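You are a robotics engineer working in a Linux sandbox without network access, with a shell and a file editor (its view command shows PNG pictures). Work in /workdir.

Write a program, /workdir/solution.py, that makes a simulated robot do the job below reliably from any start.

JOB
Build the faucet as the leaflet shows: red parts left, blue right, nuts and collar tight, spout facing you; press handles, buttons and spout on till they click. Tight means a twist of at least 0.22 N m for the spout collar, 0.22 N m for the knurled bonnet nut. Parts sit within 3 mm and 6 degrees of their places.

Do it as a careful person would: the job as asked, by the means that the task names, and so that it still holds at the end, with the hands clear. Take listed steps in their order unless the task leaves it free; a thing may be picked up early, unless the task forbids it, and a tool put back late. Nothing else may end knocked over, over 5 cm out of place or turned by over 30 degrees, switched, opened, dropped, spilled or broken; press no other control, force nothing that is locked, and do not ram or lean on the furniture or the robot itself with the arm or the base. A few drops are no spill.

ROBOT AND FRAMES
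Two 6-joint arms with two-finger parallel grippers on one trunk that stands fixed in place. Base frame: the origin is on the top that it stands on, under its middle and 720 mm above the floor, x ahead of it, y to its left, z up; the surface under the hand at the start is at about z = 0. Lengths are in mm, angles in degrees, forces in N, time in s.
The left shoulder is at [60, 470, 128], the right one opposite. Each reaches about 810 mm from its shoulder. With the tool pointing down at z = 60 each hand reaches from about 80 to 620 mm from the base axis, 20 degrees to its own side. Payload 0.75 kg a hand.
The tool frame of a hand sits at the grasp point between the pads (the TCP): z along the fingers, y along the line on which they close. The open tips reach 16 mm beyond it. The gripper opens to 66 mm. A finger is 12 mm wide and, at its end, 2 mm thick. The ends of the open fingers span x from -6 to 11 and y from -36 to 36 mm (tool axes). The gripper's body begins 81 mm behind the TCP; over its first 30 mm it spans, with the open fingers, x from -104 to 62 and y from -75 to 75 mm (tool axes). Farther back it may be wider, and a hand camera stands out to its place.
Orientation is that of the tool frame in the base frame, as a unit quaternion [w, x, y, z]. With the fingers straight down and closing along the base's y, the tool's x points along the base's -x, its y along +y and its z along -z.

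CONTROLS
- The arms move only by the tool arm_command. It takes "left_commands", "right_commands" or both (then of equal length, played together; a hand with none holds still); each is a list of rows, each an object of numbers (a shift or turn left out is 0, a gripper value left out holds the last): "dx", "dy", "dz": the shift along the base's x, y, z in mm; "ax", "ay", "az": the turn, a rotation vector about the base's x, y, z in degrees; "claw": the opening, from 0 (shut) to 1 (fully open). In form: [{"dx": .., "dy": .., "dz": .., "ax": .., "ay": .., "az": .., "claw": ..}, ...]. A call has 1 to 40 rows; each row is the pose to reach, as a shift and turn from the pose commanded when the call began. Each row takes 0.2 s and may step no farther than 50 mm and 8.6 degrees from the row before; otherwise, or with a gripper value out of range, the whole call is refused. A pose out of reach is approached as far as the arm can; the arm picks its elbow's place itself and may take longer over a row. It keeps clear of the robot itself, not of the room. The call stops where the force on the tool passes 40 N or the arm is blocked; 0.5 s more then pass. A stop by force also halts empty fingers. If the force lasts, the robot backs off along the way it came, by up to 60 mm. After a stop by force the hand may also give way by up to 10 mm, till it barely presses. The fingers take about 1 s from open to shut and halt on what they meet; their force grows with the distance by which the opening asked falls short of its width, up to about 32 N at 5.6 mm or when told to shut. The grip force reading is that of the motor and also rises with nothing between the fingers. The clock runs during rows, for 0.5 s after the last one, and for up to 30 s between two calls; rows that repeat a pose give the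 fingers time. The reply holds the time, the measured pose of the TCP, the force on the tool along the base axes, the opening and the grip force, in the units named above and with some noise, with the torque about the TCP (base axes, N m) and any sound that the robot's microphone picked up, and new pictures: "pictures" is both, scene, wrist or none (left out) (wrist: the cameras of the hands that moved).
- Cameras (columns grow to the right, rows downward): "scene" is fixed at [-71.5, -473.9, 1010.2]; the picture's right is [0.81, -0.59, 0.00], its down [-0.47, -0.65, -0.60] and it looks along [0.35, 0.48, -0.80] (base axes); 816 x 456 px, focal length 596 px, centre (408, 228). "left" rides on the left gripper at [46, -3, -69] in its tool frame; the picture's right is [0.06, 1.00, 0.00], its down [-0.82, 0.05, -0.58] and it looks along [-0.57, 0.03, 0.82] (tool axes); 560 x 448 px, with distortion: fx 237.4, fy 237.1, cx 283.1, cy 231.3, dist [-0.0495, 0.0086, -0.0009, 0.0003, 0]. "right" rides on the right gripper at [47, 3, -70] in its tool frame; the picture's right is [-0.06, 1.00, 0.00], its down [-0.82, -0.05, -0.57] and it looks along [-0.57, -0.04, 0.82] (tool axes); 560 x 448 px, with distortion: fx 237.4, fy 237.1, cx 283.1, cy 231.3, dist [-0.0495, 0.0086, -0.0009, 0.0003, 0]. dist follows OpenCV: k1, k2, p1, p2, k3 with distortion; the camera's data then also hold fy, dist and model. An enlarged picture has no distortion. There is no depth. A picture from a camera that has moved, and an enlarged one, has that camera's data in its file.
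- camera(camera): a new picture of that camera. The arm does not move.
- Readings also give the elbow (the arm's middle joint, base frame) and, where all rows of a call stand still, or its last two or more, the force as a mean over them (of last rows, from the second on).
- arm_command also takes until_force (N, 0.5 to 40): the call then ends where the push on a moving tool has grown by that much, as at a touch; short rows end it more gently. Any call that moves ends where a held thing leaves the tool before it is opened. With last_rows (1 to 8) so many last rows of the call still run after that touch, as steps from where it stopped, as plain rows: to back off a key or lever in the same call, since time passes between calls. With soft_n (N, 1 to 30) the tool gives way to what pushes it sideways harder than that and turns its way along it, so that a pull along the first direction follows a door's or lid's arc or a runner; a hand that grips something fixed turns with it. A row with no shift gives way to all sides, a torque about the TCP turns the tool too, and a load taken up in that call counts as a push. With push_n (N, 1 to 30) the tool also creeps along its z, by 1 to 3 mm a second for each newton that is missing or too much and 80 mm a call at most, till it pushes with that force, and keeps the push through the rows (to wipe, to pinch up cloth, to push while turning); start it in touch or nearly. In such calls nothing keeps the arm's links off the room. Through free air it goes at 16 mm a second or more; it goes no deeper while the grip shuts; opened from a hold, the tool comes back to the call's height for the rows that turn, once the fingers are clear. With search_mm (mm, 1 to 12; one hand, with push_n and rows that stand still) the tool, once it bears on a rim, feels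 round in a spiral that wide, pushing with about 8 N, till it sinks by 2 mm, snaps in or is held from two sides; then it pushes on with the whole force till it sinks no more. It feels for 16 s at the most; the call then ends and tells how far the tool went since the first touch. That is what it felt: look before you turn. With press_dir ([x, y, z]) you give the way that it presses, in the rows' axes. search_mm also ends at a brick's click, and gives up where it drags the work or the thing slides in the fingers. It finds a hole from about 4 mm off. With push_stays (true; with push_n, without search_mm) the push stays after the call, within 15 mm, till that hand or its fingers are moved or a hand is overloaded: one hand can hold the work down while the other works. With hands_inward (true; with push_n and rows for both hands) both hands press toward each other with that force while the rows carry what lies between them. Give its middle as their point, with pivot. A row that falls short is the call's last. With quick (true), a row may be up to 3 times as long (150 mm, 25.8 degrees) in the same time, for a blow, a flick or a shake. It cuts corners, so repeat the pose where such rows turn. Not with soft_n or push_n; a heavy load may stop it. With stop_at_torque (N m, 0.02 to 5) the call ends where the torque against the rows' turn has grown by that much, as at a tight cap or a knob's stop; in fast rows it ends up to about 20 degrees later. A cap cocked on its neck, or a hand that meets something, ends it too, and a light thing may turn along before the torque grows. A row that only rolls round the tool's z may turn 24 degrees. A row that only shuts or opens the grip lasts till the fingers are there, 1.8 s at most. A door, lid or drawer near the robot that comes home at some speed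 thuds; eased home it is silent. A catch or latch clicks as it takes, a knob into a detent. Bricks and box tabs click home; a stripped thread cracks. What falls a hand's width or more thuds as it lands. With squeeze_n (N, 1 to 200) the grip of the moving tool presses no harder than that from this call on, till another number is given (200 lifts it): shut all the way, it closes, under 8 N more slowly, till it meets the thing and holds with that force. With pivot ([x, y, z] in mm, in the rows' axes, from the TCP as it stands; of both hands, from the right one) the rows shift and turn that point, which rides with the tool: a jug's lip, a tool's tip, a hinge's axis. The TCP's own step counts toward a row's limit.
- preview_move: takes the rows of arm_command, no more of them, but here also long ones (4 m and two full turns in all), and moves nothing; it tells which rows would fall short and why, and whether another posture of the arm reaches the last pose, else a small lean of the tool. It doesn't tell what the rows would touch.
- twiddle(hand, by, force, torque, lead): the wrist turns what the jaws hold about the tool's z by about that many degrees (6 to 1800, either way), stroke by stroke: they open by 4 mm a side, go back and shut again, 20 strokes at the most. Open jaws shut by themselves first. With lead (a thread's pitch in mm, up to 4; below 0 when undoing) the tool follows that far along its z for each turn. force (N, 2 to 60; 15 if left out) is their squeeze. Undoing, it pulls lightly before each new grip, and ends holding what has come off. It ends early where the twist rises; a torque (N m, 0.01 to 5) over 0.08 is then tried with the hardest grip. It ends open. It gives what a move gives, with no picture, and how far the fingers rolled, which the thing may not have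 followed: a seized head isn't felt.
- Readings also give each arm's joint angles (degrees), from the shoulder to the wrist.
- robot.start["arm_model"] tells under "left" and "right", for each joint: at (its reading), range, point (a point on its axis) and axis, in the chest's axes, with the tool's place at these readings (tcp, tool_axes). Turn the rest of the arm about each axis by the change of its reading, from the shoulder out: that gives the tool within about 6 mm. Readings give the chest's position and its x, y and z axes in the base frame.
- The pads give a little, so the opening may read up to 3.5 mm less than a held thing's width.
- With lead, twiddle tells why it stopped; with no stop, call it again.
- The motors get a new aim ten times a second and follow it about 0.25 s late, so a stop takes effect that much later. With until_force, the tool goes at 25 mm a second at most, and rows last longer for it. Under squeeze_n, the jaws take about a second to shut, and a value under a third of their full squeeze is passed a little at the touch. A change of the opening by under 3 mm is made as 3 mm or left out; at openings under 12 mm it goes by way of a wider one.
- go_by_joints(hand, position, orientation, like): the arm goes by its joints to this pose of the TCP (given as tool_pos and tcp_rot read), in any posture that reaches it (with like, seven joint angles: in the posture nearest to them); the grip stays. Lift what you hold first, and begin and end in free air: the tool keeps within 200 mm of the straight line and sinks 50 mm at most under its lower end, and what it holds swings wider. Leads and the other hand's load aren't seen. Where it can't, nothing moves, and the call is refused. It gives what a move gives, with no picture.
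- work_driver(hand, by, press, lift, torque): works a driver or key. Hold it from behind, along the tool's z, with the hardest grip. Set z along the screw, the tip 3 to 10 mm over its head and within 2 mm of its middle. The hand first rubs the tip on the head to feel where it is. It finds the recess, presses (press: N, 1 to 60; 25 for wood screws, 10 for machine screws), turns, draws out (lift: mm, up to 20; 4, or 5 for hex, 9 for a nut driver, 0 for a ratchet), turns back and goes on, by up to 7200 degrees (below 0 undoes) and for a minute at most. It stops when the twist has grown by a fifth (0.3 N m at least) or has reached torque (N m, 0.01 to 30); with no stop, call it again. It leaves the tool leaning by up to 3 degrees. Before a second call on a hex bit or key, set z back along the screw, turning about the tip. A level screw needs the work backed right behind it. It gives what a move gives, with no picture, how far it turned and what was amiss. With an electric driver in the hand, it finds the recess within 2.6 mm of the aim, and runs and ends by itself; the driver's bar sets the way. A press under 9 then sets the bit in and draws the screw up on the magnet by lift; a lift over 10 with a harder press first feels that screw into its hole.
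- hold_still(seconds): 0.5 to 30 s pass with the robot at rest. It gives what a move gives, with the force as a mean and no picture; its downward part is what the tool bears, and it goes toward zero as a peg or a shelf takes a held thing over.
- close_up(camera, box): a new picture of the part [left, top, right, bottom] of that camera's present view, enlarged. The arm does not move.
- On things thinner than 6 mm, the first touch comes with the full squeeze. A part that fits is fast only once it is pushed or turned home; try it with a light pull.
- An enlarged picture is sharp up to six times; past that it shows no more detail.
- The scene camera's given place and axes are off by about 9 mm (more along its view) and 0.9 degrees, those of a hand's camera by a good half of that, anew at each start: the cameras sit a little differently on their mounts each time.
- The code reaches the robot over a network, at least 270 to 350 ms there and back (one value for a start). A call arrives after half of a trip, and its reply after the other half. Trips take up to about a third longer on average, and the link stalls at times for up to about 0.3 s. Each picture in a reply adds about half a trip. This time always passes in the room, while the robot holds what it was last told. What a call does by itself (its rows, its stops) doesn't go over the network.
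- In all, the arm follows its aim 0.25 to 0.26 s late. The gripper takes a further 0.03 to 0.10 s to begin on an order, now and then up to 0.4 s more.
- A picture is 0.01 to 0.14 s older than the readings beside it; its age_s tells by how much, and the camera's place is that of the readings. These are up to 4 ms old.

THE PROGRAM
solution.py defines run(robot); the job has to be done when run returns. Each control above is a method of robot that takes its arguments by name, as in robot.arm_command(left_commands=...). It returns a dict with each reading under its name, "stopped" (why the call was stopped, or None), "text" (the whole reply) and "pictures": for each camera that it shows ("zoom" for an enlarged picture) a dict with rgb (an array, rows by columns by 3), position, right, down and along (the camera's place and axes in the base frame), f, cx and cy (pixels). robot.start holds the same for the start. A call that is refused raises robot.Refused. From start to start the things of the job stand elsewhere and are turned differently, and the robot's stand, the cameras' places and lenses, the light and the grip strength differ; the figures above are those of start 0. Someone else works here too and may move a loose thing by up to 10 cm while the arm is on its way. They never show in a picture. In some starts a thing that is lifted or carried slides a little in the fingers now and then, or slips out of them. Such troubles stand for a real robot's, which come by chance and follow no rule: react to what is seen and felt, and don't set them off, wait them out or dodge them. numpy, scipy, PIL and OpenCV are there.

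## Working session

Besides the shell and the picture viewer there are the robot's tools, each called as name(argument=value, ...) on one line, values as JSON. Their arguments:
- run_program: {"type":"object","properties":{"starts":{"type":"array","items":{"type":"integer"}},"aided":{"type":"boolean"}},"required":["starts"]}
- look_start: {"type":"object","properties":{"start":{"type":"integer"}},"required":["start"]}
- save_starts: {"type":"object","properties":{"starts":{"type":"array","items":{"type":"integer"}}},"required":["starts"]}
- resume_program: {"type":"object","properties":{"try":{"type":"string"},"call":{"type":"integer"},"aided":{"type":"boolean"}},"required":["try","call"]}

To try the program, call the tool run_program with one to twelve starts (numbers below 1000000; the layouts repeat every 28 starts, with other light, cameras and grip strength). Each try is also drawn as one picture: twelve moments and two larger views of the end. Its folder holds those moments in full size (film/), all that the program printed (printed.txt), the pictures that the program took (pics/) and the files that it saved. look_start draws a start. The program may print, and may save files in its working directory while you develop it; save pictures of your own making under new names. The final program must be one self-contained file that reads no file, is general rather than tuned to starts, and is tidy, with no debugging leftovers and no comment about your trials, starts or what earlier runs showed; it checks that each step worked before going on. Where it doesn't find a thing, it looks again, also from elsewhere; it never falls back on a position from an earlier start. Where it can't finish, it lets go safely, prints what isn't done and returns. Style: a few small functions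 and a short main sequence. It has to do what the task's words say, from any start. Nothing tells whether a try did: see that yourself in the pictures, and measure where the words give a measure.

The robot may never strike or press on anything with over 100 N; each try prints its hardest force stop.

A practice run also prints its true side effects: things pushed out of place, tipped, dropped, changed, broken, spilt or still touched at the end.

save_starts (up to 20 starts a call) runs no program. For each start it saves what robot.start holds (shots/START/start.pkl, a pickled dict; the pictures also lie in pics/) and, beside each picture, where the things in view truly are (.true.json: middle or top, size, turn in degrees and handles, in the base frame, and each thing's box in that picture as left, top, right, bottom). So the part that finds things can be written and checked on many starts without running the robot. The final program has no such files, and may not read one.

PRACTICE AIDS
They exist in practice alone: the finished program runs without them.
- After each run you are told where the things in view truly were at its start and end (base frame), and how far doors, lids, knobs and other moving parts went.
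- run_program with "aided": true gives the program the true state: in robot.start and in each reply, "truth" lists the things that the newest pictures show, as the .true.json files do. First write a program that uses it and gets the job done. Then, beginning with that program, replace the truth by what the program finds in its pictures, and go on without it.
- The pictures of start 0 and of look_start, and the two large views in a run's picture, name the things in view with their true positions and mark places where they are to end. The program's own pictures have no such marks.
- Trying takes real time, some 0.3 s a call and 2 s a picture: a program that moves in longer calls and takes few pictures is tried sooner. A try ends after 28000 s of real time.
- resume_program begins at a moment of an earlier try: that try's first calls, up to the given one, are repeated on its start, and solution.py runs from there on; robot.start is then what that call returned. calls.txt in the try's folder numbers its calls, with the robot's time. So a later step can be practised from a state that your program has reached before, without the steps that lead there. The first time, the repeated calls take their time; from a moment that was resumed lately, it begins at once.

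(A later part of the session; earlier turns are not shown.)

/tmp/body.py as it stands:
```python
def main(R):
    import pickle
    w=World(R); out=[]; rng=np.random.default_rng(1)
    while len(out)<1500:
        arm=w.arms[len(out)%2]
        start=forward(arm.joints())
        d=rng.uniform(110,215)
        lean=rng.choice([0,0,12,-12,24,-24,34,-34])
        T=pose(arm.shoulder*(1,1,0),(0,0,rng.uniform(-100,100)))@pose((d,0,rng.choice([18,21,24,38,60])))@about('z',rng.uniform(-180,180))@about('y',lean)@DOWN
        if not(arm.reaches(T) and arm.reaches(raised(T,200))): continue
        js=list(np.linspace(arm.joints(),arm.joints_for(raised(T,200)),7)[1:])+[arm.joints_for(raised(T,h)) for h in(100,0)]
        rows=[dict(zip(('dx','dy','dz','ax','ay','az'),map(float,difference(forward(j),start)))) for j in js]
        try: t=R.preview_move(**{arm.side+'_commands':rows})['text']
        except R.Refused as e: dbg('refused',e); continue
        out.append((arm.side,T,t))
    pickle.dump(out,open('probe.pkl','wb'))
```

```bash
cd /workdir && cp dev/body_full.py /tmp/body.py && cat dev/src/a_geo.py dev/src/b_view.py dev/src/c_parts.py
```

```text
"""Builds the two-handle faucet of the leaflet with both arms. Lengths are in mm, angles in degrees.

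Each arm calibrates itself on pictures of the base slab. The hand cameras then find the parts, and
every part is measured before it is gripped, again in the fingers, and once more where it was put.
"""
import contextlib
import functools
import itertools
from dataclasses import dataclass

import cv2
import numpy as np
from scipy.ndimage import gaussian_filter1d
from scipy.optimize import least_squares
from scipy.spatial import cKDTree
from scipy.spatial.transform import Rotation


class Trouble(Exception):
    """A step did not work."""


class Lost(Trouble):
    """A thing is not where it was thought to be."""

    def __init__(self, thing, what):
        super().__init__(f'the {thing.kind.name} {what}')
        self.thing = thing


# ---------------------------------------------------------------- poses (4 x 4)

inv, norm = np.linalg.inv, np.linalg.norm


def pose(place=(0, 0, 0), turn=(0, 0, 0)):
    result = np.eye(4)
    result[:3, :3] = cv2.Rodrigues(np.radians(np.array(turn, float)))[0]
    result[:3, 3] = place
    return result


def about(axis, angle):
    return pose(turn=np.eye(3)['xyz'.index(axis)] * angle)


def raised(frame, height):
    return pose((0, 0, height)) @ frame


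def swivelled(frame, angle):
    """A pose turned about the upright through its origin."""
    return moved(frame, np.array([0, 0, 0, 0, 0, angle]))


def carry(frame, points):
    return np.asarray(points, float) @ frame[:3, :3].T + frame[:3, 3]


def difference(goal, start):
    """The shift and the rotation vector, in base axes, that lead from one pose to another."""
    turn = Rotation.from_matrix(goal[:3, :3] @ start[:3, :3].T).as_rotvec(degrees=True)
    return np.r_[goal[:3, 3] - start[:3, 3], turn]


def moved(frame, step):
    result = pose(turn=step[3:]) @ frame
    result[:3, 3] = frame[:3, 3] + step[:3]
    return result


def strides(goal, start, shift, turn):
    """How many steps of at most a shift and a turn lie between two poses."""
    step = difference(goal, start)
    return int(max(norm(step[:3]) / shift, norm(step[3:]) / turn)) + 1


def heading(vector):
    return np.degrees(np.arctan2(vector[1], vector[0]))


def tilt(frame):
    return np.degrees(np.arccos(np.clip(frame[2, 2], -1, 1)))


def wrap(angle, period=360):
    return (angle + period / 2) % period - period / 2


def grid(*axes):
    return np.stack(np.meshgrid(*axes, indexing='ij'), -1).reshape(-1, len(axes))


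def box(low, high, step=8):
    """Points on the faces of a box."""
    points = grid(*(np.linspace(a, b, int((b - a) / step) + 2) for a, b in zip(low, high)))
    return points[((points == low) | (points == high)).any(1)]


def circle(radius, height, count=24):
    angle = np.arange(count) * 2 * np.pi / count
    return np.c_[radius * np.cos(angle), radius * np.sin(angle), np.full(count, height)]


def tube(radius, foot, top):
    """Points on a closed cylinder."""
    levels = [(radius, z) for z in np.linspace(foot, top, int((top - foot) / 8) + 2)]
    levels += [(r, top) for r in np.arange(2, radius, 8)]
    return np.vstack([circle(r, z, int(r * 0.8) + 4) for r, z in levels])


# ---------------------------------------------------------------- pictures and edge models

# A tint weighs red, green and blue so that a clear edge makes a step of about one, higher inside.
# Polished parts mirror what is round them, so any change of colour counts as their edge.
ANY = np.zeros(3)
LIGHT = np.array([1, 1, 1]) / 120
YELLOW = np.array([1, 1, 0]) / 80
COOL = np.array([-1, 0, 1]) / 20
CHROME = np.array([0, 0, 1]) / 35
RED = np.array([1, -0.8, -0.2]) / 35
BLUE = np.array([-1, 0, 1]) / 45
UP = np.array([0, 0, 1.0])


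def edges(points, tangents, tint, facing=UP):
    """Rows of point, tangent (inside on its left), tint and the side from which it can be seen."""
    return np.hstack([np.broadcast_to(a, np.shape(points)) for a in (points, tangents, tint, facing)])


def line(start, end, tint, count, facing=UP):
    start, end = np.array(start, float), np.array(end, float)
    points = start + np.outer(np.arange(count) + 0.5, end - start) / count
    return edges(points, (end - start) / norm(end - start), tint, facing)


def ring(radius, height, tint, x=0, y=0, count=36):
    points = circle(radius, height, count)
    return edges(points + (x, y, 0), np.cross(UP, points) / radius, tint)


def frame_of(x, y, half_x, half_y, tint, step, height=0):
    """The four sides of a level rectangle."""
    corners = np.array([(1, -1), (1, 1), (-1, 1), (-1, -1), (1, -1)]) * (half_x, half_y) + (x, y)
    return np.vstack([line((*a, height), (*b, height), tint, int(norm(b - a) / step))
                      for a, b in zip(corners, corners[1:])])


def unit(vectors):
    return vectors / (norm(vectors, axis=-1, keepdims=True) + 1e-9)


class Lathe:
    """The edge model of a turned part, from the corners (radius, height) of its section, counterclockwise."""

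    def __init__(self, *corners, grooves=(), upto=np.inf):
        self.corners, self.grooves, self.upto = np.array(corners, float), grooves, upto
        self.solid = np.zeros((320, 120), np.uint8)
        cv2.fillPoly(self.solid, [np.round(self.corners * 4).astype(np.int32) + (0, 2)], 1)
        self.solid = cv2.erode(self.solid, np.ones((3, 3)))

    def __call__(self, eye):
        sides = np.roll(self.corners, -1, 0) - self.corners
        normals = unit(sides[:, ::-1] * (1, -1))
        rows = [ring(radius, height, ANY) for radius, height in self.grooves]
        for (radius, height), side, before, after in zip(self.corners, sides, np.roll(normals, 1, 0), normals):
            rim = ring(radius + 1e-3, height, ANY, count=int(14 + 2 * radius))
            sight = np.c_[unit(rim[:, :2]) @ eye[:2] - radius, eye[2] - rim[:, 2]]
            first, second = sight @ before > 0, sight @ after > 0
            rows.append(rim[(radius > 0) & ((first != second) | first & (before @ after < 0.8))])
            reach = radius - after[1] * (eye[2] - height) / max(after[0], 1e-6)
            for sign in (1, -1) if after[0] > 0 and abs(reach) < 0.9 * norm(eye[:2]) and norm(side) > 2 else ():
                turn = about('z', heading(eye) + sign * np.degrees(np.arccos(reach / norm(eye[:2]))))
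                ends = carry(turn, [(radius, 0, height), (radius + side[0], 0, height + side[1])])
                rows.append(line(*ends, ANY, int(norm(side) / 2.5) + 1))
        rows = np.vstack(rows) * (np.arange(12) < 9)
        return rows[~self.hides(rows[:, :3], eye) & (rows[:, 2] < self.upto)]

    def hides(self, points, eye):
        probes = points[:, None] + unit(eye - points)[:, None] * np.arange(1, 70, 1.5)[:, None]
        cells = np.stack([norm(probes[..., :2], axis=2), probes[..., 2]], -1) * 4 + (0, 2)
        return sample(self.solid, cells).any(1)


def pipe(axis, radius, eye):
    """The outline of a bent tube from points along its middle."""
    tangents = unit(np.gradient(axis, axis=0))
    across = unit(np.cross(tangents, eye - axis))
    return np.vstack([edges(axis + side * across, tangents, ANY, 0) for side in (radius, -radius)])


def placed(model, frame):
    """An edge model moved to a pose."""
    def rows_from(eye):
        rows = model(carry(inv(frame), eye))
        turn = frame[:3, :3].T
        return np.hstack([carry(frame, rows[:, :3]), rows[:, 3:6] @ turn, rows[:, 6:9], rows[:, 9:] @ turn])
    return rows_from


class View:
    """A picture without distortion, with the pose of its camera and what the fingers leave free."""

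    def __init__(self, picture, eye):
        self.eye = eye
        self.focus = np.array([picture['f'], picture.get('fy', picture['f'])])
        self.centre = np.array([picture['cx'], picture['cy']]) - 0.5
        rgb = np.ascontiguousarray(picture['rgb'])
        if 'dist' in picture:
            matrix = np.r_[np.c_[np.diag(self.focus), self.centre], [[0, 0, 1]]]
            rgb = cv2.undistort(rgb, matrix, np.array(picture['dist'], float))
        self.rgb = rgb.astype(np.float32)
        self.free = np.ones(rgb.shape[:2], np.uint8)
        self.grain = min(np.sqrt(picture['f'] / 237), 2)

    def project(self, points):
        local = (points - self.eye[:3, 3]) @ self.eye[:3, :3]
        return local[..., :2] / np.maximum(local[..., 2:], 3) * self.focus + self.centre

    def cast(self, pixels, height):
        rays = np.c_[(pixels - self.centre) / self.focus, np.ones(len(pixels))] @ self.eye[:3, :3].T
        return self.eye[:3, 3] + rays * (height - self.eye[2, 3]) / np.minimum(rays[:, 2:], -0.05)

    def cover(self, points):
        cv2.fillPoly(self.free, [self.project(points).astype(np.int32)], 0)

    def shadow(self, clouds):
        """The pixels that some things take up."""
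        mask, points = np.zeros_like(self.free), np.vstack(clouds)
        for pixel, depth in zip(self.project(points).astype(int).tolist(), carry(inv(self.eye), points)[:, 2]):
            if depth > 40:
                cv2.circle(mask, pixel, int(8 * self.focus[0] / depth) + 1, 1, -1)
        return mask > 0

    def trace(self, model, frame):
        """The edges of a model that face the camera, their pixels and their outward normals."""
        rows = model(carry(inv(frame), self.eye[:3, 3]))
        sight = carry(inv(frame), self.eye[:3, 3]) - rows[:, :3]
        rows = rows[(sight * rows[:, 9:]).sum(1) >= 0]
        pixels = self.project(carry(frame, rows[:, :3]))
        along = self.project(carry(frame, rows[:, :3] + 0.1 * rows[:, 3:6])) - pixels
        normals = along[:, ::-1] * (-1, 1) / (norm(along, axis=1, keepdims=True) + 1e-9)
        return rows, pixels, normals


def sample(image, pixels):
    pixels = np.clip(pixels, -9, 9999).astype(np.float32)
    return cv2.remap(image, pixels[..., 0], pixels[..., 1], cv2.INTER_LINEAR)


def contrast(steps, tints):
    """How well some steps of colour suit the tints of their edges."""
    return (steps * tints).sum(-1) + ~tints.any(-1) * norm(steps, axis=-1) / 45


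def seek(view, model, frame, spread, rounds=5, count=1500):
    """The pose near frame, within a spread along and about its own axes, with the best contrast."""
    random = np.random.default_rng(0)
    mean, cover = np.zeros(6), np.diag(np.square(spread) + 1e-6)
    for _ in range(rounds):
        rows, pixels, normals = view.trace(model, frame @ pose(mean[:3], mean[3:]))
        steps = random.multivariate_normal(mean, cover, count)
        turns = Rotation.from_rotvec(steps[:, 3:], degrees=True).as_matrix()
        spots = view.project(carry(frame, rows[:, :3] @ turns.transpose(0, 2, 1) + steps[:, None, :3]))
        gap = np.clip(np.median(spots.std(0)) / 5, 1.5, 5 * view.grain)
        rgb = cv2.GaussianBlur(view.rgb, (0, 0), gap / 2)
        inner, outer = spots - gap * normals, spots + gap * normals
        values = contrast(sample(rgb, inner) - sample(rgb, outer), rows[:, 6:9])
        seen = sample(view.free, inner) * sample(view.free, outer)
        order = np.argsort(-(np.clip(values, -1, 1) * seen).sum(1))
        best = steps[order[:count // 100]]
        mean, cover = best[:3].mean(0), 0.5 * np.cov(best.T) + 0.12 * cover
    return frame @ pose(best[0, :3], best[0, 3:])


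def find_edges(view, rows, pixels, normals, reach):
    """How far along its normal each edge lies in the picture, whether it is clear, and in view."""
    offsets = np.arange(-reach - 3, reach + 3.1, 0.5)
    spots = pixels[:, None] + normals[:, None] * offsets[:, None] * view.grain
    values = sum(sample(view.rgb, spots + normals[:, None, ::-1] * (-aside, aside) * view.grain) for aside in (-1, 0, 1))
    slope = contrast(-gaussian_filter1d(values / 3, 2, axis=1, order=1), rows[:, None, 6:9])
    free = sample(view.free, spots).astype(np.float32)
    free = cv2.erode(free, np.ones((1, 9), np.uint8))
    peak = 6 + np.argmax((slope * free * (1 - 0.5 * (offsets / reach) ** 2))[:, 6:-6], 1)
    left, top, right = (slope[np.arange(len(peak)), peak + i] for i in (-1, 0, 1))
    fraction = np.clip((left - right) / np.minimum(left - 2 * top + right, -1e-9) / 2, -1, 1)
    seen = free[:, len(offsets) // 2] > 0
    return offsets[peak] + fraction / 2, seen & (top > 0.04) & (top >= np.maximum(left, right)), seen


class Fit:
    """A model's pose fitted to the edges in a view, starting within a spread of a guess."""

    def __init__(self, view, model, guess, spread, reaches=(10, 6, 4, 3, 2)):
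        prior, step = np.diag(1 / np.square(spread)), np.zeros(6)
        self.pose, self.share, self.count, self.weight = guess, 0, 0, prior
        for reach in reaches:
            rows, pixels, normals = view.trace(model, self.pose)
            offsets, clear, seen = find_edges(view, rows, pixels, normals, reach)
            if clear.sum() < 8:
                self.share = self.count = 0
                return
            nudged = [self.pose @ pose(d[:3], d[3:]) for d in np.eye(6) * 0.01]
            slopes = np.array([((view.project(carry(f, rows[:, :3])) - pixels) * normals).sum(1)
                               for f in nudged]).T * 100 / view.grain
            change = np.zeros(6)
            for scale in np.array([1, 0.5, 0.3, 0.25, 0.25]) * reach:
                trust = clear / (1 + ((offsets - slopes @ change) / scale) ** 2) / 1.5
                self.weight = slopes.T * trust @ slopes
                change = np.linalg.solve(self.weight + prior, slopes.T * trust @ offsets - prior @ step)
            step += change
            self.pose = self.pose @ pose(change[:3], change[3:])
        self.count = (clear & (abs(offsets - slopes @ change) < 1)).sum()
        self.share = self.count / max(seen.sum(), len(rows) / 3)

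    @property
    def score(self):
        return self.count * self.share


def locate(view, model, guess, spread, rounds=5):
    """The best of some fits within a spread of a guess."""
    found = seek(view, model, guess, spread, rounds)
    starts = (guess, (3, 2, 2)), (found, (4, 3, 2)), (found, (10, 6, 4, 3, 2))
    return max((Fit(view, model, start, np.add(spread, 0.01), reaches) for start, reaches in starts),
               key=lambda fit: fit.count)


# ---------------------------------------------------------------- the things

SLAB_HEIGHT, SIDE = 50, 100
SLAB_EDGES = np.vstack([
    frame_of(-46, SIDE, 8.35, 20.35, RED, 3), frame_of(-46, -SIDE, 8.35, 20.35, BLUE, 3),
    ring(10.8, 27, -YELLOW, y=SIDE), ring(8.85, 40, -YELLOW), ring(10.8, 27, -YELLOW, y=-SIDE)])
LABELS = np.vstack([box((-55, y - 21, -1), (-37, y + 21, 0)) for y in (-SIDE, SIDE)])
SLAB_RIM = frame_of(0, 0, 59.5, 169.2, COOL, 9)
SLAB_RIM[:, 9:] = np.cross(UP, SLAB_RIM[:, 3:6])
SLAB_CLOUD = np.vstack([box((-60, -170, -30), (60, 170, 0), 5), tube(15, 0, 40)]
                       + [box((-80, y - 20, -SLAB_HEIGHT), (80, y + 20, -29), 5) for y in (-140, 140)]
                       + [tube(15, 0, 27) + (0, y, 0) for y in (-SIDE, SIDE)])


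def slab_edges(eye):
    return np.vstack([SLAB_EDGES, SLAB_RIM])


def plate_edges(eye):
    """The plate's x axis points to its square end."""
    round_end = ring(27.4, 12, CHROME, x=-107, count=72)[20:53]
    corners = ring(11.4, 12, CHROME, x=123, y=16, count=40)[1:10], ring(11.4, 12, CHROME, x=123, y=-16, count=40)[31:]
    sides = [line((-105 * s, -27.4 * s, 12), (105 * s, -27.4 * s, 12), CHROME, 24) for s in (1, -1)]
    holes = [ring(15.7, 12, -CHROME, x=x, count=24) for x in (-SIDE, 0, SIDE)]
    return np.vstack([round_end, *corners, *sides, *holes, line((134.4, -15, 12), (134.4, 15, 12), CHROME, 6)])


COLLAR_EDGES = Lathe((14.7, 0), (20.5, 0), (20.5, 28), (14.7, 28))
NUT_EDGES = Lathe((14.5, 0), (18.6, 0), (18.4, 19), (8.9, 19), (8.9, 14.6), (14.5, 14.6))
DOME_EDGES = Lathe((19, 0), (24.8, 0), (24.4, 20), (23.5, 24.5), (21.3, 28.5), (17.7, 31), (12, 32), (9.2, 32),
                   (9.2, 27.5), (15, 25), (19, 18))
CARTRIDGE_EDGES = Lathe((0, 0), (9.2, 0), (10.2, 1), (10.2, 25.8), (8.45, 25.8), (8.45, 39.4), (5.85, 39.4),
                        (5.85, 64.5), (4.75, 66), (0, 66), grooves=((10.2, 5), (10.2, 19)))
BUTTON_EDGES = Lathe((0, 0), (6, 0), (6, 7.4), (10.55, 7.4), (10.55, 15.8), (7, 17.5), (0, 18.5))
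HUB_EDGES = Lathe((0, 0), (12.6, 0), (12, 34), (6.5, 34), (6.5, 26), (0, 26))


def handle_edges(eye):
    rows = np.vstack([pipe(carry(about('z', angle), grid(x, [0], [26])), radius, eye) for angle in (0, 90, 180, 270)
                      for x, radius in (((14, 16, 18, 20), 4.2), ((23.5, 25, 26.5), 5.9))])
    return np.vstack([HUB_EDGES(eye), rows[~HUB_EDGES.hides(rows[:, :3], eye)]])


def spout_axis(step):
    """The middle line of the spout, from the top of its sleeve to its outlet, which lies toward x."""
    arc, riser = np.arange(0, np.pi + 0.15, step / 55), np.arange(78, 154, step)
    x, z = np.r_[0 * riser, 55 - 55 * np.cos(arc)], np.r_[riser, 154.5 + 55 * np.sin(arc)]
    return np.c_[x, 0 * x, z]


SLEEVE_EDGES = Lathe((0, 29.5), (13.8, 29.5), (13.8, 69.5), (9, 79), (0, 79), upto=74)
OUTLET_EDGES = placed(Lathe((0, 0), (10.5, 0), (10.5, 16.5), (8.9, 16.5), (8.9, 30), (0, 30), upto=17), pose((110, 0, 126)))


def spout_edges(eye):
    rows, middle = np.vstack([SLEEVE_EDGES(eye), OUTLET_EDGES(eye), pipe(spout_axis(4), 8.9, eye)]), spout_axis(4) - eye
    sights = rows[:, :3] - eye
    along = unit(sights) @ middle.T
    behind = (norm(middle, axis=1) ** 2 - along ** 2 < 8 ** 2) & (along < norm(sights, axis=1, keepdims=True) - 10)
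    return rows[~behind.any(1)]


def block_edges(eye):
    holes = [ring(radius, 22, -LIGHT, x, y, 12) for x, radius in ((-86, 10.5), (-23, 6)) for y in (-27.5, 27.5)]
    return np.vstack([frame_of(-55.5, 0, 54, 49.5, LIGHT, 8, 22), frame_of(82, 0, 26, 49.5, LIGHT, 8, 39), *holes])


def leaflet_edges(eye):
    corners = (134, 210, 265), (0, 210, 0), (0, -210, 0), (134, -210, 265)
    return np.vstack([line(a, b, COOL, 30, (-1, 0, 0.5)) for a, b in zip(corners, corners[1:])])


@dataclass(eq=False)
class Kind:
    name: str
    colour: str
    mark: float             # height at which that shows
    cloud: np.ndarray
    edges: object
    grip: tuple = ()        # height for the middle of the pads, and the opening that is read there
    waist: tuple = ()       # the same for turning it over
    rests: tuple = (0,)     # leans of its axis at which it can rest
    offset: float = 3.5     # of its axis along the tool's x
    spins: tuple = (0,)     # turns of the hand about its axis that suit it
    period: int = 15        # the least turn about its axis that makes no difference
    sunk: float = 0         # how deep it stands in its holder

    @property
    def height(self):
        return self.cloud[:, 2].max()

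    @property
    def round(self):
        return self.period < 90

    def rest(self, frame):
        return min(self.rests, key=lambda lean: abs(lean - tilt(frame)))

    def middle(self, frame):
        """The point about which it turns on a level top."""
        return carry(frame, (0, 0, self.height / 2 * (self.rest(frame) > 0)))

    def resting(self, place, bearing=0, lean=0):
        """Its pose on a level top, with its middle over a place."""
        frame = about('z', bearing) @ about('y', lean) @ about('z', self.spins[0] * (lean > 0))
        return pose(place - np.r_[self.middle(frame)[:2], carry(frame, self.cloud)[:, 2].min()]) @ frame


def cartridge(colour):
    return Kind(f'{colour} cartridge', colour, 14, np.vstack([tube(10, 0, 39), tube(6, 39, 66)]), CARTRIDGE_EDGES,
                (52, 10.5), (19, 19.4), (0, 90))


def button(colour):
    return Kind(f'{colour} button', colour, 14, np.vstack([tube(6, 0, 7), tube(10.5, 7, 18.5)]), BUTTON_EDGES,
                (18, 19.3), (11, 19.3), (0, 90, 180))


PLATE = Kind('deck plate', 'grey', 12, box((-135, -28, 0), (135, 28, 12)), plate_edges, (11, 55.2), spins=(0, 180), period=360)
COLLAR = Kind('collar', 'grey', 26, tube(21, 0, 28), COLLAR_EDGES, (16, 40.3), (14, 40.3), (0, 90), 0)
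NUT = Kind('nut', 'brass', 14, tube(19, 0, 19), NUT_EDGES, (13, 36.3), (9.5, 36.3), (0, 90, 180), 0)
DOME = Kind('dome', 'grey', 27, tube(24.5, 0, 32), DOME_EDGES, (12, 48.1), (13, 48.1), (0, 90, 180))
HANDLE_CLOUD = np.vstack([tube(12.5, 0, 34), box((-29, -5, 21), (29, 5, 31)), box((-5, -29, 21), (5, 29, 31))])
HANDLE = Kind('handle', 'grey', 28, HANDLE_CLOUD, handle_edges, (30, 26.3), (26, 30), (0, 67, 180), 4, (45,), 90)
RED_CARTRIDGE, BLUE_CARTRIDGE = cartridge('red'), cartridge('blue')
RED_BUTTON, BLUE_BUTTON = button('red'), button('blue')
SPOUT_CLOUD = np.vstack([tube(8, 0, 29), tube(14, 29, 72), tube(10.5, 126, 143) + (110, 0, 0)]
                        + [spout_axis(7) + 9 * side for side in np.r_[np.eye(3), -np.eye(3)]])
SPOUT = Kind('spout', '', 0, SPOUT_CLOUD, spout_edges, (150, 17), period=360, sunk=29)
BLOCK_CLOUD = np.vstack([box((-110, -50, 0), (-2, 50, 22)), box((-2, -50, 0), (56, 50, 12)), box((56, -50, 0), (108, 50, 39))])
BLOCK = Kind('block', 'pale', 25, BLOCK_CLOUD, block_edges, period=360)
LEAFLET_CLOUD = np.array([(x + (134 - x) * z / 265, y, z) for x, y, z in grid((0, 193), range(-210, 211, 10), range(0, 271, 9))])
LEAFLET = Kind('leaflet', '', 0, LEAFLET_CLOUD, leaflet_edges)
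SOCKET = pose((83, 0, 10), (0, 0, -90)) @ about('y', 2)
KIT = (BLOCK, PLATE, RED_CARTRIDGE, BLUE_CARTRIDGE, RED_BUTTON, BLUE_BUTTON, NUT, NUT, COLLAR, DOME, DOME, HANDLE, HANDLE)


@dataclass(eq=False)
class Thing:
    kind: Kind
    pose: np.ndarray
    share: float = 1        # of its edges that were seen when it was found
    fitted: bool = False
    turned: float = 0       # how far it has been screwed on

    def cloud(self):
        return carry(self.pose, self.kind.cloud)


def fit_thing(view, kind, frame, spread, origin=np.eye(4)):
    """Fits a thing's pose. The spread is along and about the axes of origin, which is given in the thing's frame."""
    fit = locate(view, placed(kind.edges, inv(origin)), frame @ origin, spread)
    fit.pose = fit.pose @ inv(origin)
    return fit


def fit_resting(view, kind, frame, shift, rise=0.5):
    """Fits a thing that may have slid and turned on a level top."""
    lying = 0 < kind.rest(frame) < 180
    turn = shift * (3.5 if lying or kind is HANDLE else 0 if kind.round else 0.05 if kind is SPOUT else 0.4)
    return fit_thing(view, kind, frame, (shift, shift, rise, 0.3, 0.3, turn), inv(frame) @ pose(kind.middle(frame)))
```

```bash
cd /workdir && cat dev/src/d_arm.py dev/src/e_world.py dev/src/f_calib.py
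```

```text
# ---------------------------------------------------------------- the arms

DOWN = about('y', 180)
UPPER_ARM, FOREARM, WRIST = np.array([60.0, 0, 300]), 300, 200
LOWEST, HIGHEST = np.array([-170, -98, 35, -165, 8, -168]), np.array([170, 66, 172, 165, 121, 168])
FULL_OPENING, TIP, HARDEST = 66, 16, 200
FINGER_OUTLINE = np.array([(-2, -0.5, 17), (10, -0.5, 17), (10, 2, 17), (12.5, 14, -4), (15, 23, -21), (18, 37, -32),
                           (16, 42, -40), (9, 42, -48), (-8, 58, -61), (-28, 58, -66), (-28, 5, -66)])
FINGER = np.vstack([grid(np.linspace(-2 - 26 * t, 10 + 18 * t, 3 + int(4 * t)),
                         np.linspace(0, 3 + 30 * min(1.5 * t, 1), 2 + int(3 * t)), [TIP - 80 * t])
                    for t in np.linspace(0, 1, 11)])
HAND = np.vstack([box((-36, -76, -112), (32, 76, -80), 14), box((-105, -26, -142), (-30, 26, -98), 14),
                  box((40, -12, -95), (66, 12, -58), 12), box((-32, -32, -230), (32, 32, -112), 22)])
ELBOW = grid((-30, 80), (-35, 35), (240, 325))
# How far off the readings may be: joint zeros, droop under gravity, camera mount, shoulder place.
ERROR_SPREAD = np.r_[1, 1, 1, 2.5, 2.5, 2.5, 0.01, 0.3, 0.3, 0.3, 0.3, 0.01, 6, 6, 6, 0.5, 0.5, 0.5, 1.5, 1.5, 1]


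def forward(joints):
    """The tool's pose from the shoulder."""
    forearm = about('z', joints[0]) @ about('y', joints[1] + joints[2])
    tool = forearm @ about('z', joints[3]) @ about('y', joints[4]) @ about('z', joints[5])
    tool[:3, 3] = elbow(joints) + FOREARM * forearm[:3, 2] + WRIST * tool[:3, 2]
    return tool


def elbow(joints):
    return carry(about('z', joints[0]) @ about('y', joints[1]), UPPER_ARM)


def backward(tool):
    """The joint angles, elbow up, for a pose from the shoulder."""
    wrist = tool[:3, 3] - WRIST * tool[:3, 2]
    span, upper = norm(wrist), norm(UPPER_ARM)
    lean, up, down = np.degrees(np.arccos(np.clip(
        [wrist[2] / span, (upper ** 2 + span ** 2 - FOREARM ** 2) / (2 * upper * span),
         (FOREARM ** 2 + span ** 2 - upper ** 2) / (2 * FOREARM * span)], -1, 1)))
    shoulder = lean - up - heading(UPPER_ARM[::-2])
    rest = about('y', -lean - down) @ about('z', -heading(wrist)) @ tool
    return np.array([heading(wrist), shoulder, lean + down - shoulder, heading(rest[:2, 2]), tilt(rest),
                     heading(rest[2, :2] * (-1, 1))])


def droop(joints):
    q = np.radians(joints)
    pitch = q[1] + q[2]
    return np.sin([0, q[1], pitch, q[3], pitch + q[4], 0])


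def play(joints):
    """How far each joint trails its command by friction, which at the shoulder grows with the reach."""
    return np.array([0.08, 0.15 + norm(forward(joints)[:2, 3]) / 680, 0.42, 0.15, 0.15, 0.12])


def sag(joints):
    """How far each joint's command lies above where the arm's weight leaves it."""
    return np.array([0, -norm(forward(joints)[:2, 3]) / 430, -0.3, 0, -0.15, 0])


def finger_edges(opening):
    strokes = (((11.6, 13.5, -4), (10.7, 1.6, 9.3), 14), ((8.4, 0, TIP), (0.5, 0, TIP), 6),
               ((-2.55, 0.27, 13), (-17.5, 4.3, -30), 20))
    rows = []
    for (start, end, count), side in itertools.product(strokes, (1, -1)):
        ends = (np.array([start, end]) + (0, opening / 2, 0)) * (1, side, 1)
        rows.append(line(*ends[::side], -LIGHT, count, facing=0))
    return np.vstack(rows)


class Link:
    """The robot's controls, keeping the newest readings and counting the clicks heard."""

    def __init__(self, robot):
        self.robot, self.readings, self.clicks = robot, robot.start, 0

    def __call__(self, control, **arguments):
        try:
            reply = getattr(self.robot, control)(**arguments)
        except self.robot.Refused as refusal:
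            raise Trouble(f'{control} was refused: {refusal}') from None
        if 'left_tool_pos' in reply:
            self.readings = reply
        self.clicks += 'snap' in str(reply.get('heard'))
        return reply


class Arm:
    """One arm with its camera. Poses are true ones, as far as the calibration in `error` knows."""

    def __init__(self, link, side):
        self.link, self.side, self.sign = link, side, 1 if side == 'left' else -1
        self.shoulder = np.add(link.readings['arm_model'][side]['point'][1], link.readings['chest position'])
        self.error = np.zeros(len(ERROR_SPREAD))
        self.sightings, self.tried = [], []
        self.slack = np.zeros(6)
        self.load = self.hold = self.grip = self.origin = self.free_level = None
        self.lens = {key: link.readings['pictures'][side][key] for key in ('f', 'cx', 'cy')}

    def reading(self, name):
        return np.array(self.link.readings[f'{self.side}_{name}'])

    def joints(self):
        """The joint angles as read, sharpened by the finer reading of the tool's place."""
        angles = np.delete(self.reading('joint angles'), 2)
        angles[[0, 3, 5]] *= -self.sign
        tool = forward(angles)
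        tool[:3, 3] = self.reading('tool_pos') - self.shoulder
        return angles + wrap(backward(tool) - angles)

    def tool(self, joints=None, error=None):
        joints = self.joints() if joints is None else joints
        error = self.error if error is None else error
        return pose(self.shoulder + error[18:]) @ forward(joints + error[:6] + error[6:12] * droop(joints))

    def mount(self, error=None):
        error = self.error if error is None else error
        usual = pose((47, -3 * self.sign, -70), (-1.05 * self.sign, -35.1, -3.35 * self.sign))
        return moved(usual @ about('z', 90), error[12:18])

    def joints_for(self, tool):
        joints = backward(pose(-self.shoulder - self.error[18:]) @ tool)
        return joints - self.error[:6] - self.error[6:12] * droop(joints)

    def reaches(self, tool):
        joints = self.joints_for(tool)
        return (joints > LOWEST).all() and (joints < HIGHEST).all()

    def load_pose(self):
        return self.tool() @ self.hold

    def opening(self):
        return float(self.reading('grip_width'))

    def feels(self, grip):
        """Whether the shut fingers have something between them that is as wide as the grip expects."""
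        return abs(self.opening() - grip.width) < 4.5 and self.reading('grasp_force') > 8

    def body(self, tool, opening):
        """Points on the fingers, the hand, the forearm and the elbow."""
        finger, joints = FINGER + (0, opening / 2, 0), self.joints_for(tool)
        upper = pose(self.shoulder) @ about('z', joints[0]) @ about('y', joints[1])
        forearm = np.linspace(carry(upper, UPPER_ARM), carry(tool, (0, 0, -WRIST)), 12)[2:] - (0, 0, 35)
        return np.vstack([carry(tool, np.vstack([finger, finger * (1, -1, 1), HAND])), forearm, carry(upper, ELBOW)])

    def send(self, steps, opening=None, **options):
        rows = [dict(zip(('dx', 'dy', 'dz', 'ax', 'ay', 'az'), map(float, step))) for step in steps]
        if opening is not None:
            for row in rows:
                row['claw'] = min(opening / FULL_OPENING, 1.0)
        return self.link('arm_command', **{f'{self.side}_commands': rows}, **options)

    def steer(self, stops, opening=None, **options):
        """Goes through joint angles, a row each, leading every joint by the play that its friction makes."""
        start, slack, lag = self.joints(), self.slack, play(stops[-1])
        aims = [start + sag(start) + slack]
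        for before, joints in zip([start, *stops], stops):
            way = np.sign(joints - before)
            slack = np.where(abs(joints - before) > 0.04, way * np.maximum(lag, way * slack), slack)
            aim = joints + sag(joints) + slack
            aims.extend(np.linspace(aims[-1], aim, strides(forward(aim), forward(aims[-1]), 47, 8.2) + 1)[1:])
        reply = self.send([difference(forward(aim), forward(aims[0])) for aim in aims[1:]], opening, **options)
        wound = np.clip(slack + stops[-1] - self.joints(), -lag - 0.6, lag + 0.6)
        idle = np.minimum(abs(self.joints() - start), abs(stops[-1] - start)) < 0.12
        self.slack = np.where(idle, wound, np.clip(slack, -lag, lag)) * (not reply['stopped'])
        return reply

    def roll(self, angle, rest=0, **options):
        """Turns the wrist alone, and rests for some rows."""
        angles = np.r_[np.linspace(0, angle, int(abs(angle) / 8) + 2)[1:], [angle] * rest]
        return self.steer(self.joints() + np.outer(angles, np.eye(6)[5]), **options)

    def slide(self, goal, pace=10, **options):
        """Goes straight to the goal."""
        start, end = forward(self.joints()), forward(self.joints_for(goal))
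        shares = np.linspace(0, 1, strides(end, start, pace, 5) + 1)[1:]
        return self.steer([backward(moved(start, share * difference(end, start))) for share in shares], **options)

    def follow(self, route, pace, opening=None):
        """Goes through a list of joint angles."""
        stops = [self.joints()]
        for goal in route:
            for count in itertools.count(1):
                leg = np.linspace(stops[-1], goal, count + 1)
                tools = [forward(joints) for joints in leg]
                if all(strides(b, a, pace, 6.2) == 1 for a, b in zip(tools, tools[1:])):
                    break
            stops.extend(leg[1:] if abs(goal - leg[0]).max() > 0.01 else [])
        for first in range(1, len(stops), 26):
            reply = self.steer(stops[first:first + 26], opening)
            if reply['stopped']:
                raise Trouble(f'the {self.side} arm was stopped: {reply["stopped"]}')

    def settle(self, start, goal, tolerance=1.3):
        """Comes to the goal from about the start in equal steps of every joint, so that none of them sticks."""
        joints = self.joints_for(goal)
        lead = self.joints_for(start) - joints
        lead[[0, 3, 5]] = np.where(lead[[0, 3, 5]] < -0.3, -1, 1) * (1.3, 2.0, 1.8)
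        for _ in range(3):
            for rest in (1, 0.5, 0):
                self.follow([joints + rest * lead], 20 if rest == 1 else 4)
            if norm((inv(goal) @ self.tool())[:2, 3]) < tolerance:
                break

    def set_opening(self, opening, **options):
        return self.send([np.zeros(6)], opening, **options)

    def view(self, picture, masked=True, joints=None):
        tool = self.tool(joints)
        view = View(picture, tool @ self.mount())
        for side in (1, -1) if masked else ():
            view.cover(carry(tool, (FINGER_OUTLINE + (0, self.opening() / 2, 0)) * (1, side, 1)))
        view.free[-20:] &= 'dist' not in picture
        return view

    def picture(self):
        return self.send([np.zeros(6)], pictures='wrist')['pictures'][self.side]

    def zoom(self, points, margin=14):
        """An enlarged view of the place where some points are."""
        local = carry(inv(self.tool() @ self.mount()), points)
        pixels = local[:, :2] / np.maximum(local[:, 2:], 3) * self.lens['f'] + (self.lens['cx'], self.lens['cy'])
        half = np.clip((np.ptp(pixels, axis=0) / 2 + margin).dot(np.diag([1, 1.25])).max(), 48, 270) * np.array([1, 0.8])
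        middle = np.clip((pixels.min(0) + pixels.max(0)) / 2, half, (560, 448) - half)
        part = [int(v) for v in np.r_[middle - half, middle + half]]
        return self.view(self.link('close_up', camera=self.side, box=part)['pictures']['zoom'])


# ---------------------------------------------------------------- the workplace and ways through it

POST = np.vstack([tube(62, 0, 50), tube(52, 50, 110)] + [tube(32, z, z + 40) - (0.25 * (z - 110), 0, 0) for z in range(110, 600, 40)])
ARM_BASE = np.vstack([tube(102, 0, 20), tube(58, 20, 80), tube(48, 80, 170)])
WALL = grid(np.arange(-100, 760, 12), [0], np.arange(0, 620, 12))
FENCE = grid([745], np.arange(-1000, 900, 12), np.arange(0, 620, 12))
UNKNOWN = grid(np.arange(120, 760, 12), np.arange(-800, 760, 12), [0])


class World:
    """The arms, the slab's pose and the things that have been found."""

    def __init__(self, robot):
        link = Link(robot)
        self.arms = [Arm(link, 'left'), Arm(link, 'right')]
        self.slab = None
        self.things, self.pictures = [], []
        self.wall = -585        # the table is known to be free this far to the right
        self.ceiling = 268      # the height of what may stand on it unseen
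        self.lost_at = None

    def missing(self, wanted=KIT):
        kinds = [thing.kind for thing in self.things]
        return [kind for kind in dict.fromkeys(wanted) if kinds.count(kind) < KIT.count(kind)]

    def add(self, thing):
        """Keeps a find, unless it is known already or surer ones make up the kit. The block comes with the spout."""
        twins = [twin for twin in self.things if twin.kind is thing.kind and not twin.fitted]
        if all(norm(twin.pose[:2, 3] - thing.pose[:2, 3]) > 45 for twin in twins):
            surplus = thing.kind not in self.missing()
            self.things += [thing] + [Thing(SPOUT, thing.pose @ SOCKET)] * (thing.kind is BLOCK and not surplus)
            if surplus:
                self.things.remove(thing if thing.kind is BLOCK else min(twins + [thing], key=lambda twin: twin.share))

    def forget(self, thing):
        if not thing.fitted:
            self.lost_at = thing.pose[:3, 3]
            self.things = [other for other in self.things if other is not thing and (thing.kind, other.kind) != (SPOUT, BLOCK)]

    def fixtures(self, slab=SLAB_CLOUD):
        clouds = [POST] + [ARM_BASE + arm.shoulder * (1, 1, 0) for arm in self.arms]
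        return clouds if self.slab is None else clouds + [carry(self.slab, slab)]

    def obstacles(self, without=()):
        clouds = [FENCE, WALL + (0, self.wall, 0), *self.fixtures()]
        clouds += [thing.cloud() for thing in self.things if thing not in without]
        return cKDTree(np.vstack(clouds + [UNKNOWN + (0, 0, self.ceiling)] * bool(self.ceiling)))


def clearance(obstacles, points, most=40):
    return min(obstacles.query(points, distance_upper_bound=most)[0].min(), most)


def overhead(arm, tool, height):
    """Joint angles that lift the tool to a height, drawn toward the shoulder as far as it has to be."""
    tool = raised(tool, max(height - tool[2, 3], 0))
    inward = (arm.shoulder - tool[:3, 3]) * (1, 1, 0)
    options = np.array([arm.joints_for(pose(share * inward) @ tool) for share in np.arange(0, 0.6, 0.02)])
    allowed = np.clip(options, LOWEST, HIGHEST)
    return allowed[np.argmin(norm(options - allowed, axis=1) + 0.1 * np.arange(len(options)))]


def fly(world, arm, goal, opening=None):
    """Takes the hand to a pose over the lowest way that is clear."""
    obstacles, start = world.obstacles([arm.load]), arm.tool()
    load = carry(arm.hold, arm.load.kind.cloud) if arm.load else np.zeros((0, 3))

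    def room(tool):
        points = np.vstack([arm.body(tool, max(arm.opening(), opening or 0)), carry(tool, load)])
        return min(clearance(obstacles, points), points[:, 2].min())

    ends, choices = np.array([room(start), room(goal)]), []
    for height in (0, 130, 180, 240, 300, 350, 400, 460)[int(norm(difference(goal, start)[:2]) > 60):]:
        route = [arm.joints(), overhead(arm, start, height), overhead(arm, goal, height), arm.joints_for(goal)]
        tools = [arm.tool(joints) for a, b in zip(route, route[1:])
                 for joints in np.linspace(a, b, int(abs(b - a).max() / 3) + 2)]
        away = np.array([[norm(tool[:3, 3] - end[:3, 3]) for end in (start, goal)] for tool in tools])
        needed = np.minimum((ends + away / 4).min(1), 30)
        choices.append((min(room(tool) - need for tool, need in zip(tools, needed)), route))
        if choices[-1][0] > -4:
            break
    arm.follow(max(choices, key=lambda choice: choice[0])[1][1:], 28 if arm.load else 32, opening)
    if norm(arm.tool()[:3, 3] - goal[:3, 3]) > 14:
        arm.slide(goal)


def park(world, arm):
    home = pose(arm.shoulder * (1, 1, 0) + (280, -20 * arm.sign, 350)) @ DOWN
    fly(world, arm, home)


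def travel(world, arm, goal, opening=None):
    for other in world.arms:
        if other is not arm and other.sign * other.tool()[1, 3] < 380:
            park(world, other)
    fly(world, arm, goal, opening)


def viewpoint(world, arm, target, distance, out=0, aside=0, roll=0):
    """A free pose from which the camera has the target above the fingers, near the leans asked for."""
    bearing, obstacles = about('z', heading(target - arm.shoulder)), world.obstacles()
    sight = arm.mount()[:3, 3], np.array([-0.17, 0, 0.985])
    changes = grid(np.arange(-20, 71, 10), (0, -15, 15), (0, -30, 30, -60, 60, -90, 90), (1, 1.2, 1.45, 1.75, 2.1, 2.5))
    for more, side, turn, scale in changes[np.argsort(abs(changes - (0, 0, 0, 1)) @ (1, 1, 0.3, 70))]:
        tool = bearing @ about('y', -out - more + 10) @ about('x', aside + side) @ DOWN @ about('z', roll + turn)
        tool[:3, 3] = target - carry(tool, sight[0] + sight[1] * distance * scale)
        if arm.reaches(tool) and tool[2, 3] > world.ceiling + 32:
            points = arm.body(tool, FULL_OPENING)
            if clearance(obstacles, points) > 28 and points[:, 2].min() > 30:
                return tool
    raise Trouble(f'no place to look from at {np.round(target)}')


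# ---------------------------------------------------------------- calibration

def note_sighting(arm, view, fit, joints, floor):
    """Keeps the pose in the camera of the slab, or of the fingers if no joint angles are given."""
    spread = inv(fit.weight + 1e-3 * np.eye(6)) + np.diag(np.square(floor))
    arm.sightings.append((joints, inv(view.eye) @ fit.pose, np.linalg.cholesky(inv(spread)).T))


def calibrate(world):
    """Fits both arms' errors and the slab's place to all sightings."""
    def misses(values):
        slab = pose((*values[:2], SLAB_HEIGHT), (0, 0, values[2]))
        result = [(values[:3] - (290, 0, 0)) / (50, 500, 5)]
        for arm, error in zip(world.arms, values[3:].reshape(2, -1)):
            result.append(error / ERROR_SPREAD)
            for joints, seen, weight in arm.sightings:
                found = arm.mount(error) @ seen
                if joints is not None:
                    found = inv(slab) @ arm.tool(joints, error) @ found
                result.append(weight @ difference(found, pose()))
        return np.concatenate(result)

    start = np.r_[(290, 0) if world.slab is None else world.slab[:2, 3], 0, world.arms[0].error, world.arms[1].error]
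    values = least_squares(misses, start, loss='soft_l1', f_scale=2, x_scale='jac', max_nfev=8).x
    world.slab = pose((*values[:2], SLAB_HEIGHT), (0, 0, values[2]))
    for arm, error in zip(world.arms, values[3:].reshape(2, -1)):
        arm.error = error


def sight_fingers(arm, picture):
    view, rows = arm.view(picture, masked=False), finger_edges(arm.opening())
    guess = seek(view, lambda eye: rows, arm.tool(), (6, 6, 8, 0, 0, 0))
    fit = Fit(view, lambda eye: rows, guess, (6, 6, 6, 0.4, 0.4, 0.4))
    if fit.share > 0.5:
        note_sighting(arm, view, fit, None, (0.5, 0.3, 0.5, 0.5, 0.5, 0.5))
        arm.error[12:15] = (inv(fit.pose) @ view.eye)[:3, 3] - arm.mount(0 * arm.error)[:3, 3]
    return fit.share > 0.5


def sight_slab(world, arm, picture):
    view = arm.view(picture)
    known = sum(joints is not None for joints, _, _ in arm.sightings)
    guess = world.slab if known else spot_slab(view)
    scale = 1 if known < 3 else 0.3
    guess = seek(view, slab_edges, guess, np.array([12, 12, 12, 3, 3, 2.5]) * scale, rounds=7)
    fit = Fit(view, slab_edges, guess, (20, 20, 20, 5, 5, 5))
    good = fit.share > 0.42 and fit.count > 70
    if good:
        note_sighting(arm, view, fit, arm.joints(), (0.2, 0.2, 0.2, 0.04, 0.04, 0.04))
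        calibrate(world)
    return good


def study_slab(world, arm, looks):
    """Takes sightings of the slab: each look is a place along it, a distance, two leans and a roll."""
    for along, distance, out, aside, roll in looks:
        target = np.array([290, 60 * arm.sign - 60 + along, SLAB_HEIGHT]) if world.slab is None \
            else carry(world.slab, (-10, along * arm.sign, 0))
        travel(world, arm, viewpoint(world, arm, target, distance, out, aside * arm.sign, roll * arm.sign))
        picture = arm.picture()
        if sum(joints is None for joints, _, _ in arm.sightings) < 2:
            sight_fingers(arm, picture)
        sight_slab(world, arm, picture)
        world.pictures.append((arm, arm.joints(), picture))


HIGH_LOOKS = ((0, 370, 10, 0, -45), (0, 370, 10, -15, 40), (30, 370, 20, 15, -110), (0, 370, 25, 0, 110))
LOW_LOOKS = ((50, 200, 10, 0, -40), (0, 220, 10, 20, 60), (0, 200, 20, -20, -130), (-50, 200, 10, 0, 10),
             (50, 220, -10, 0, 130))
```

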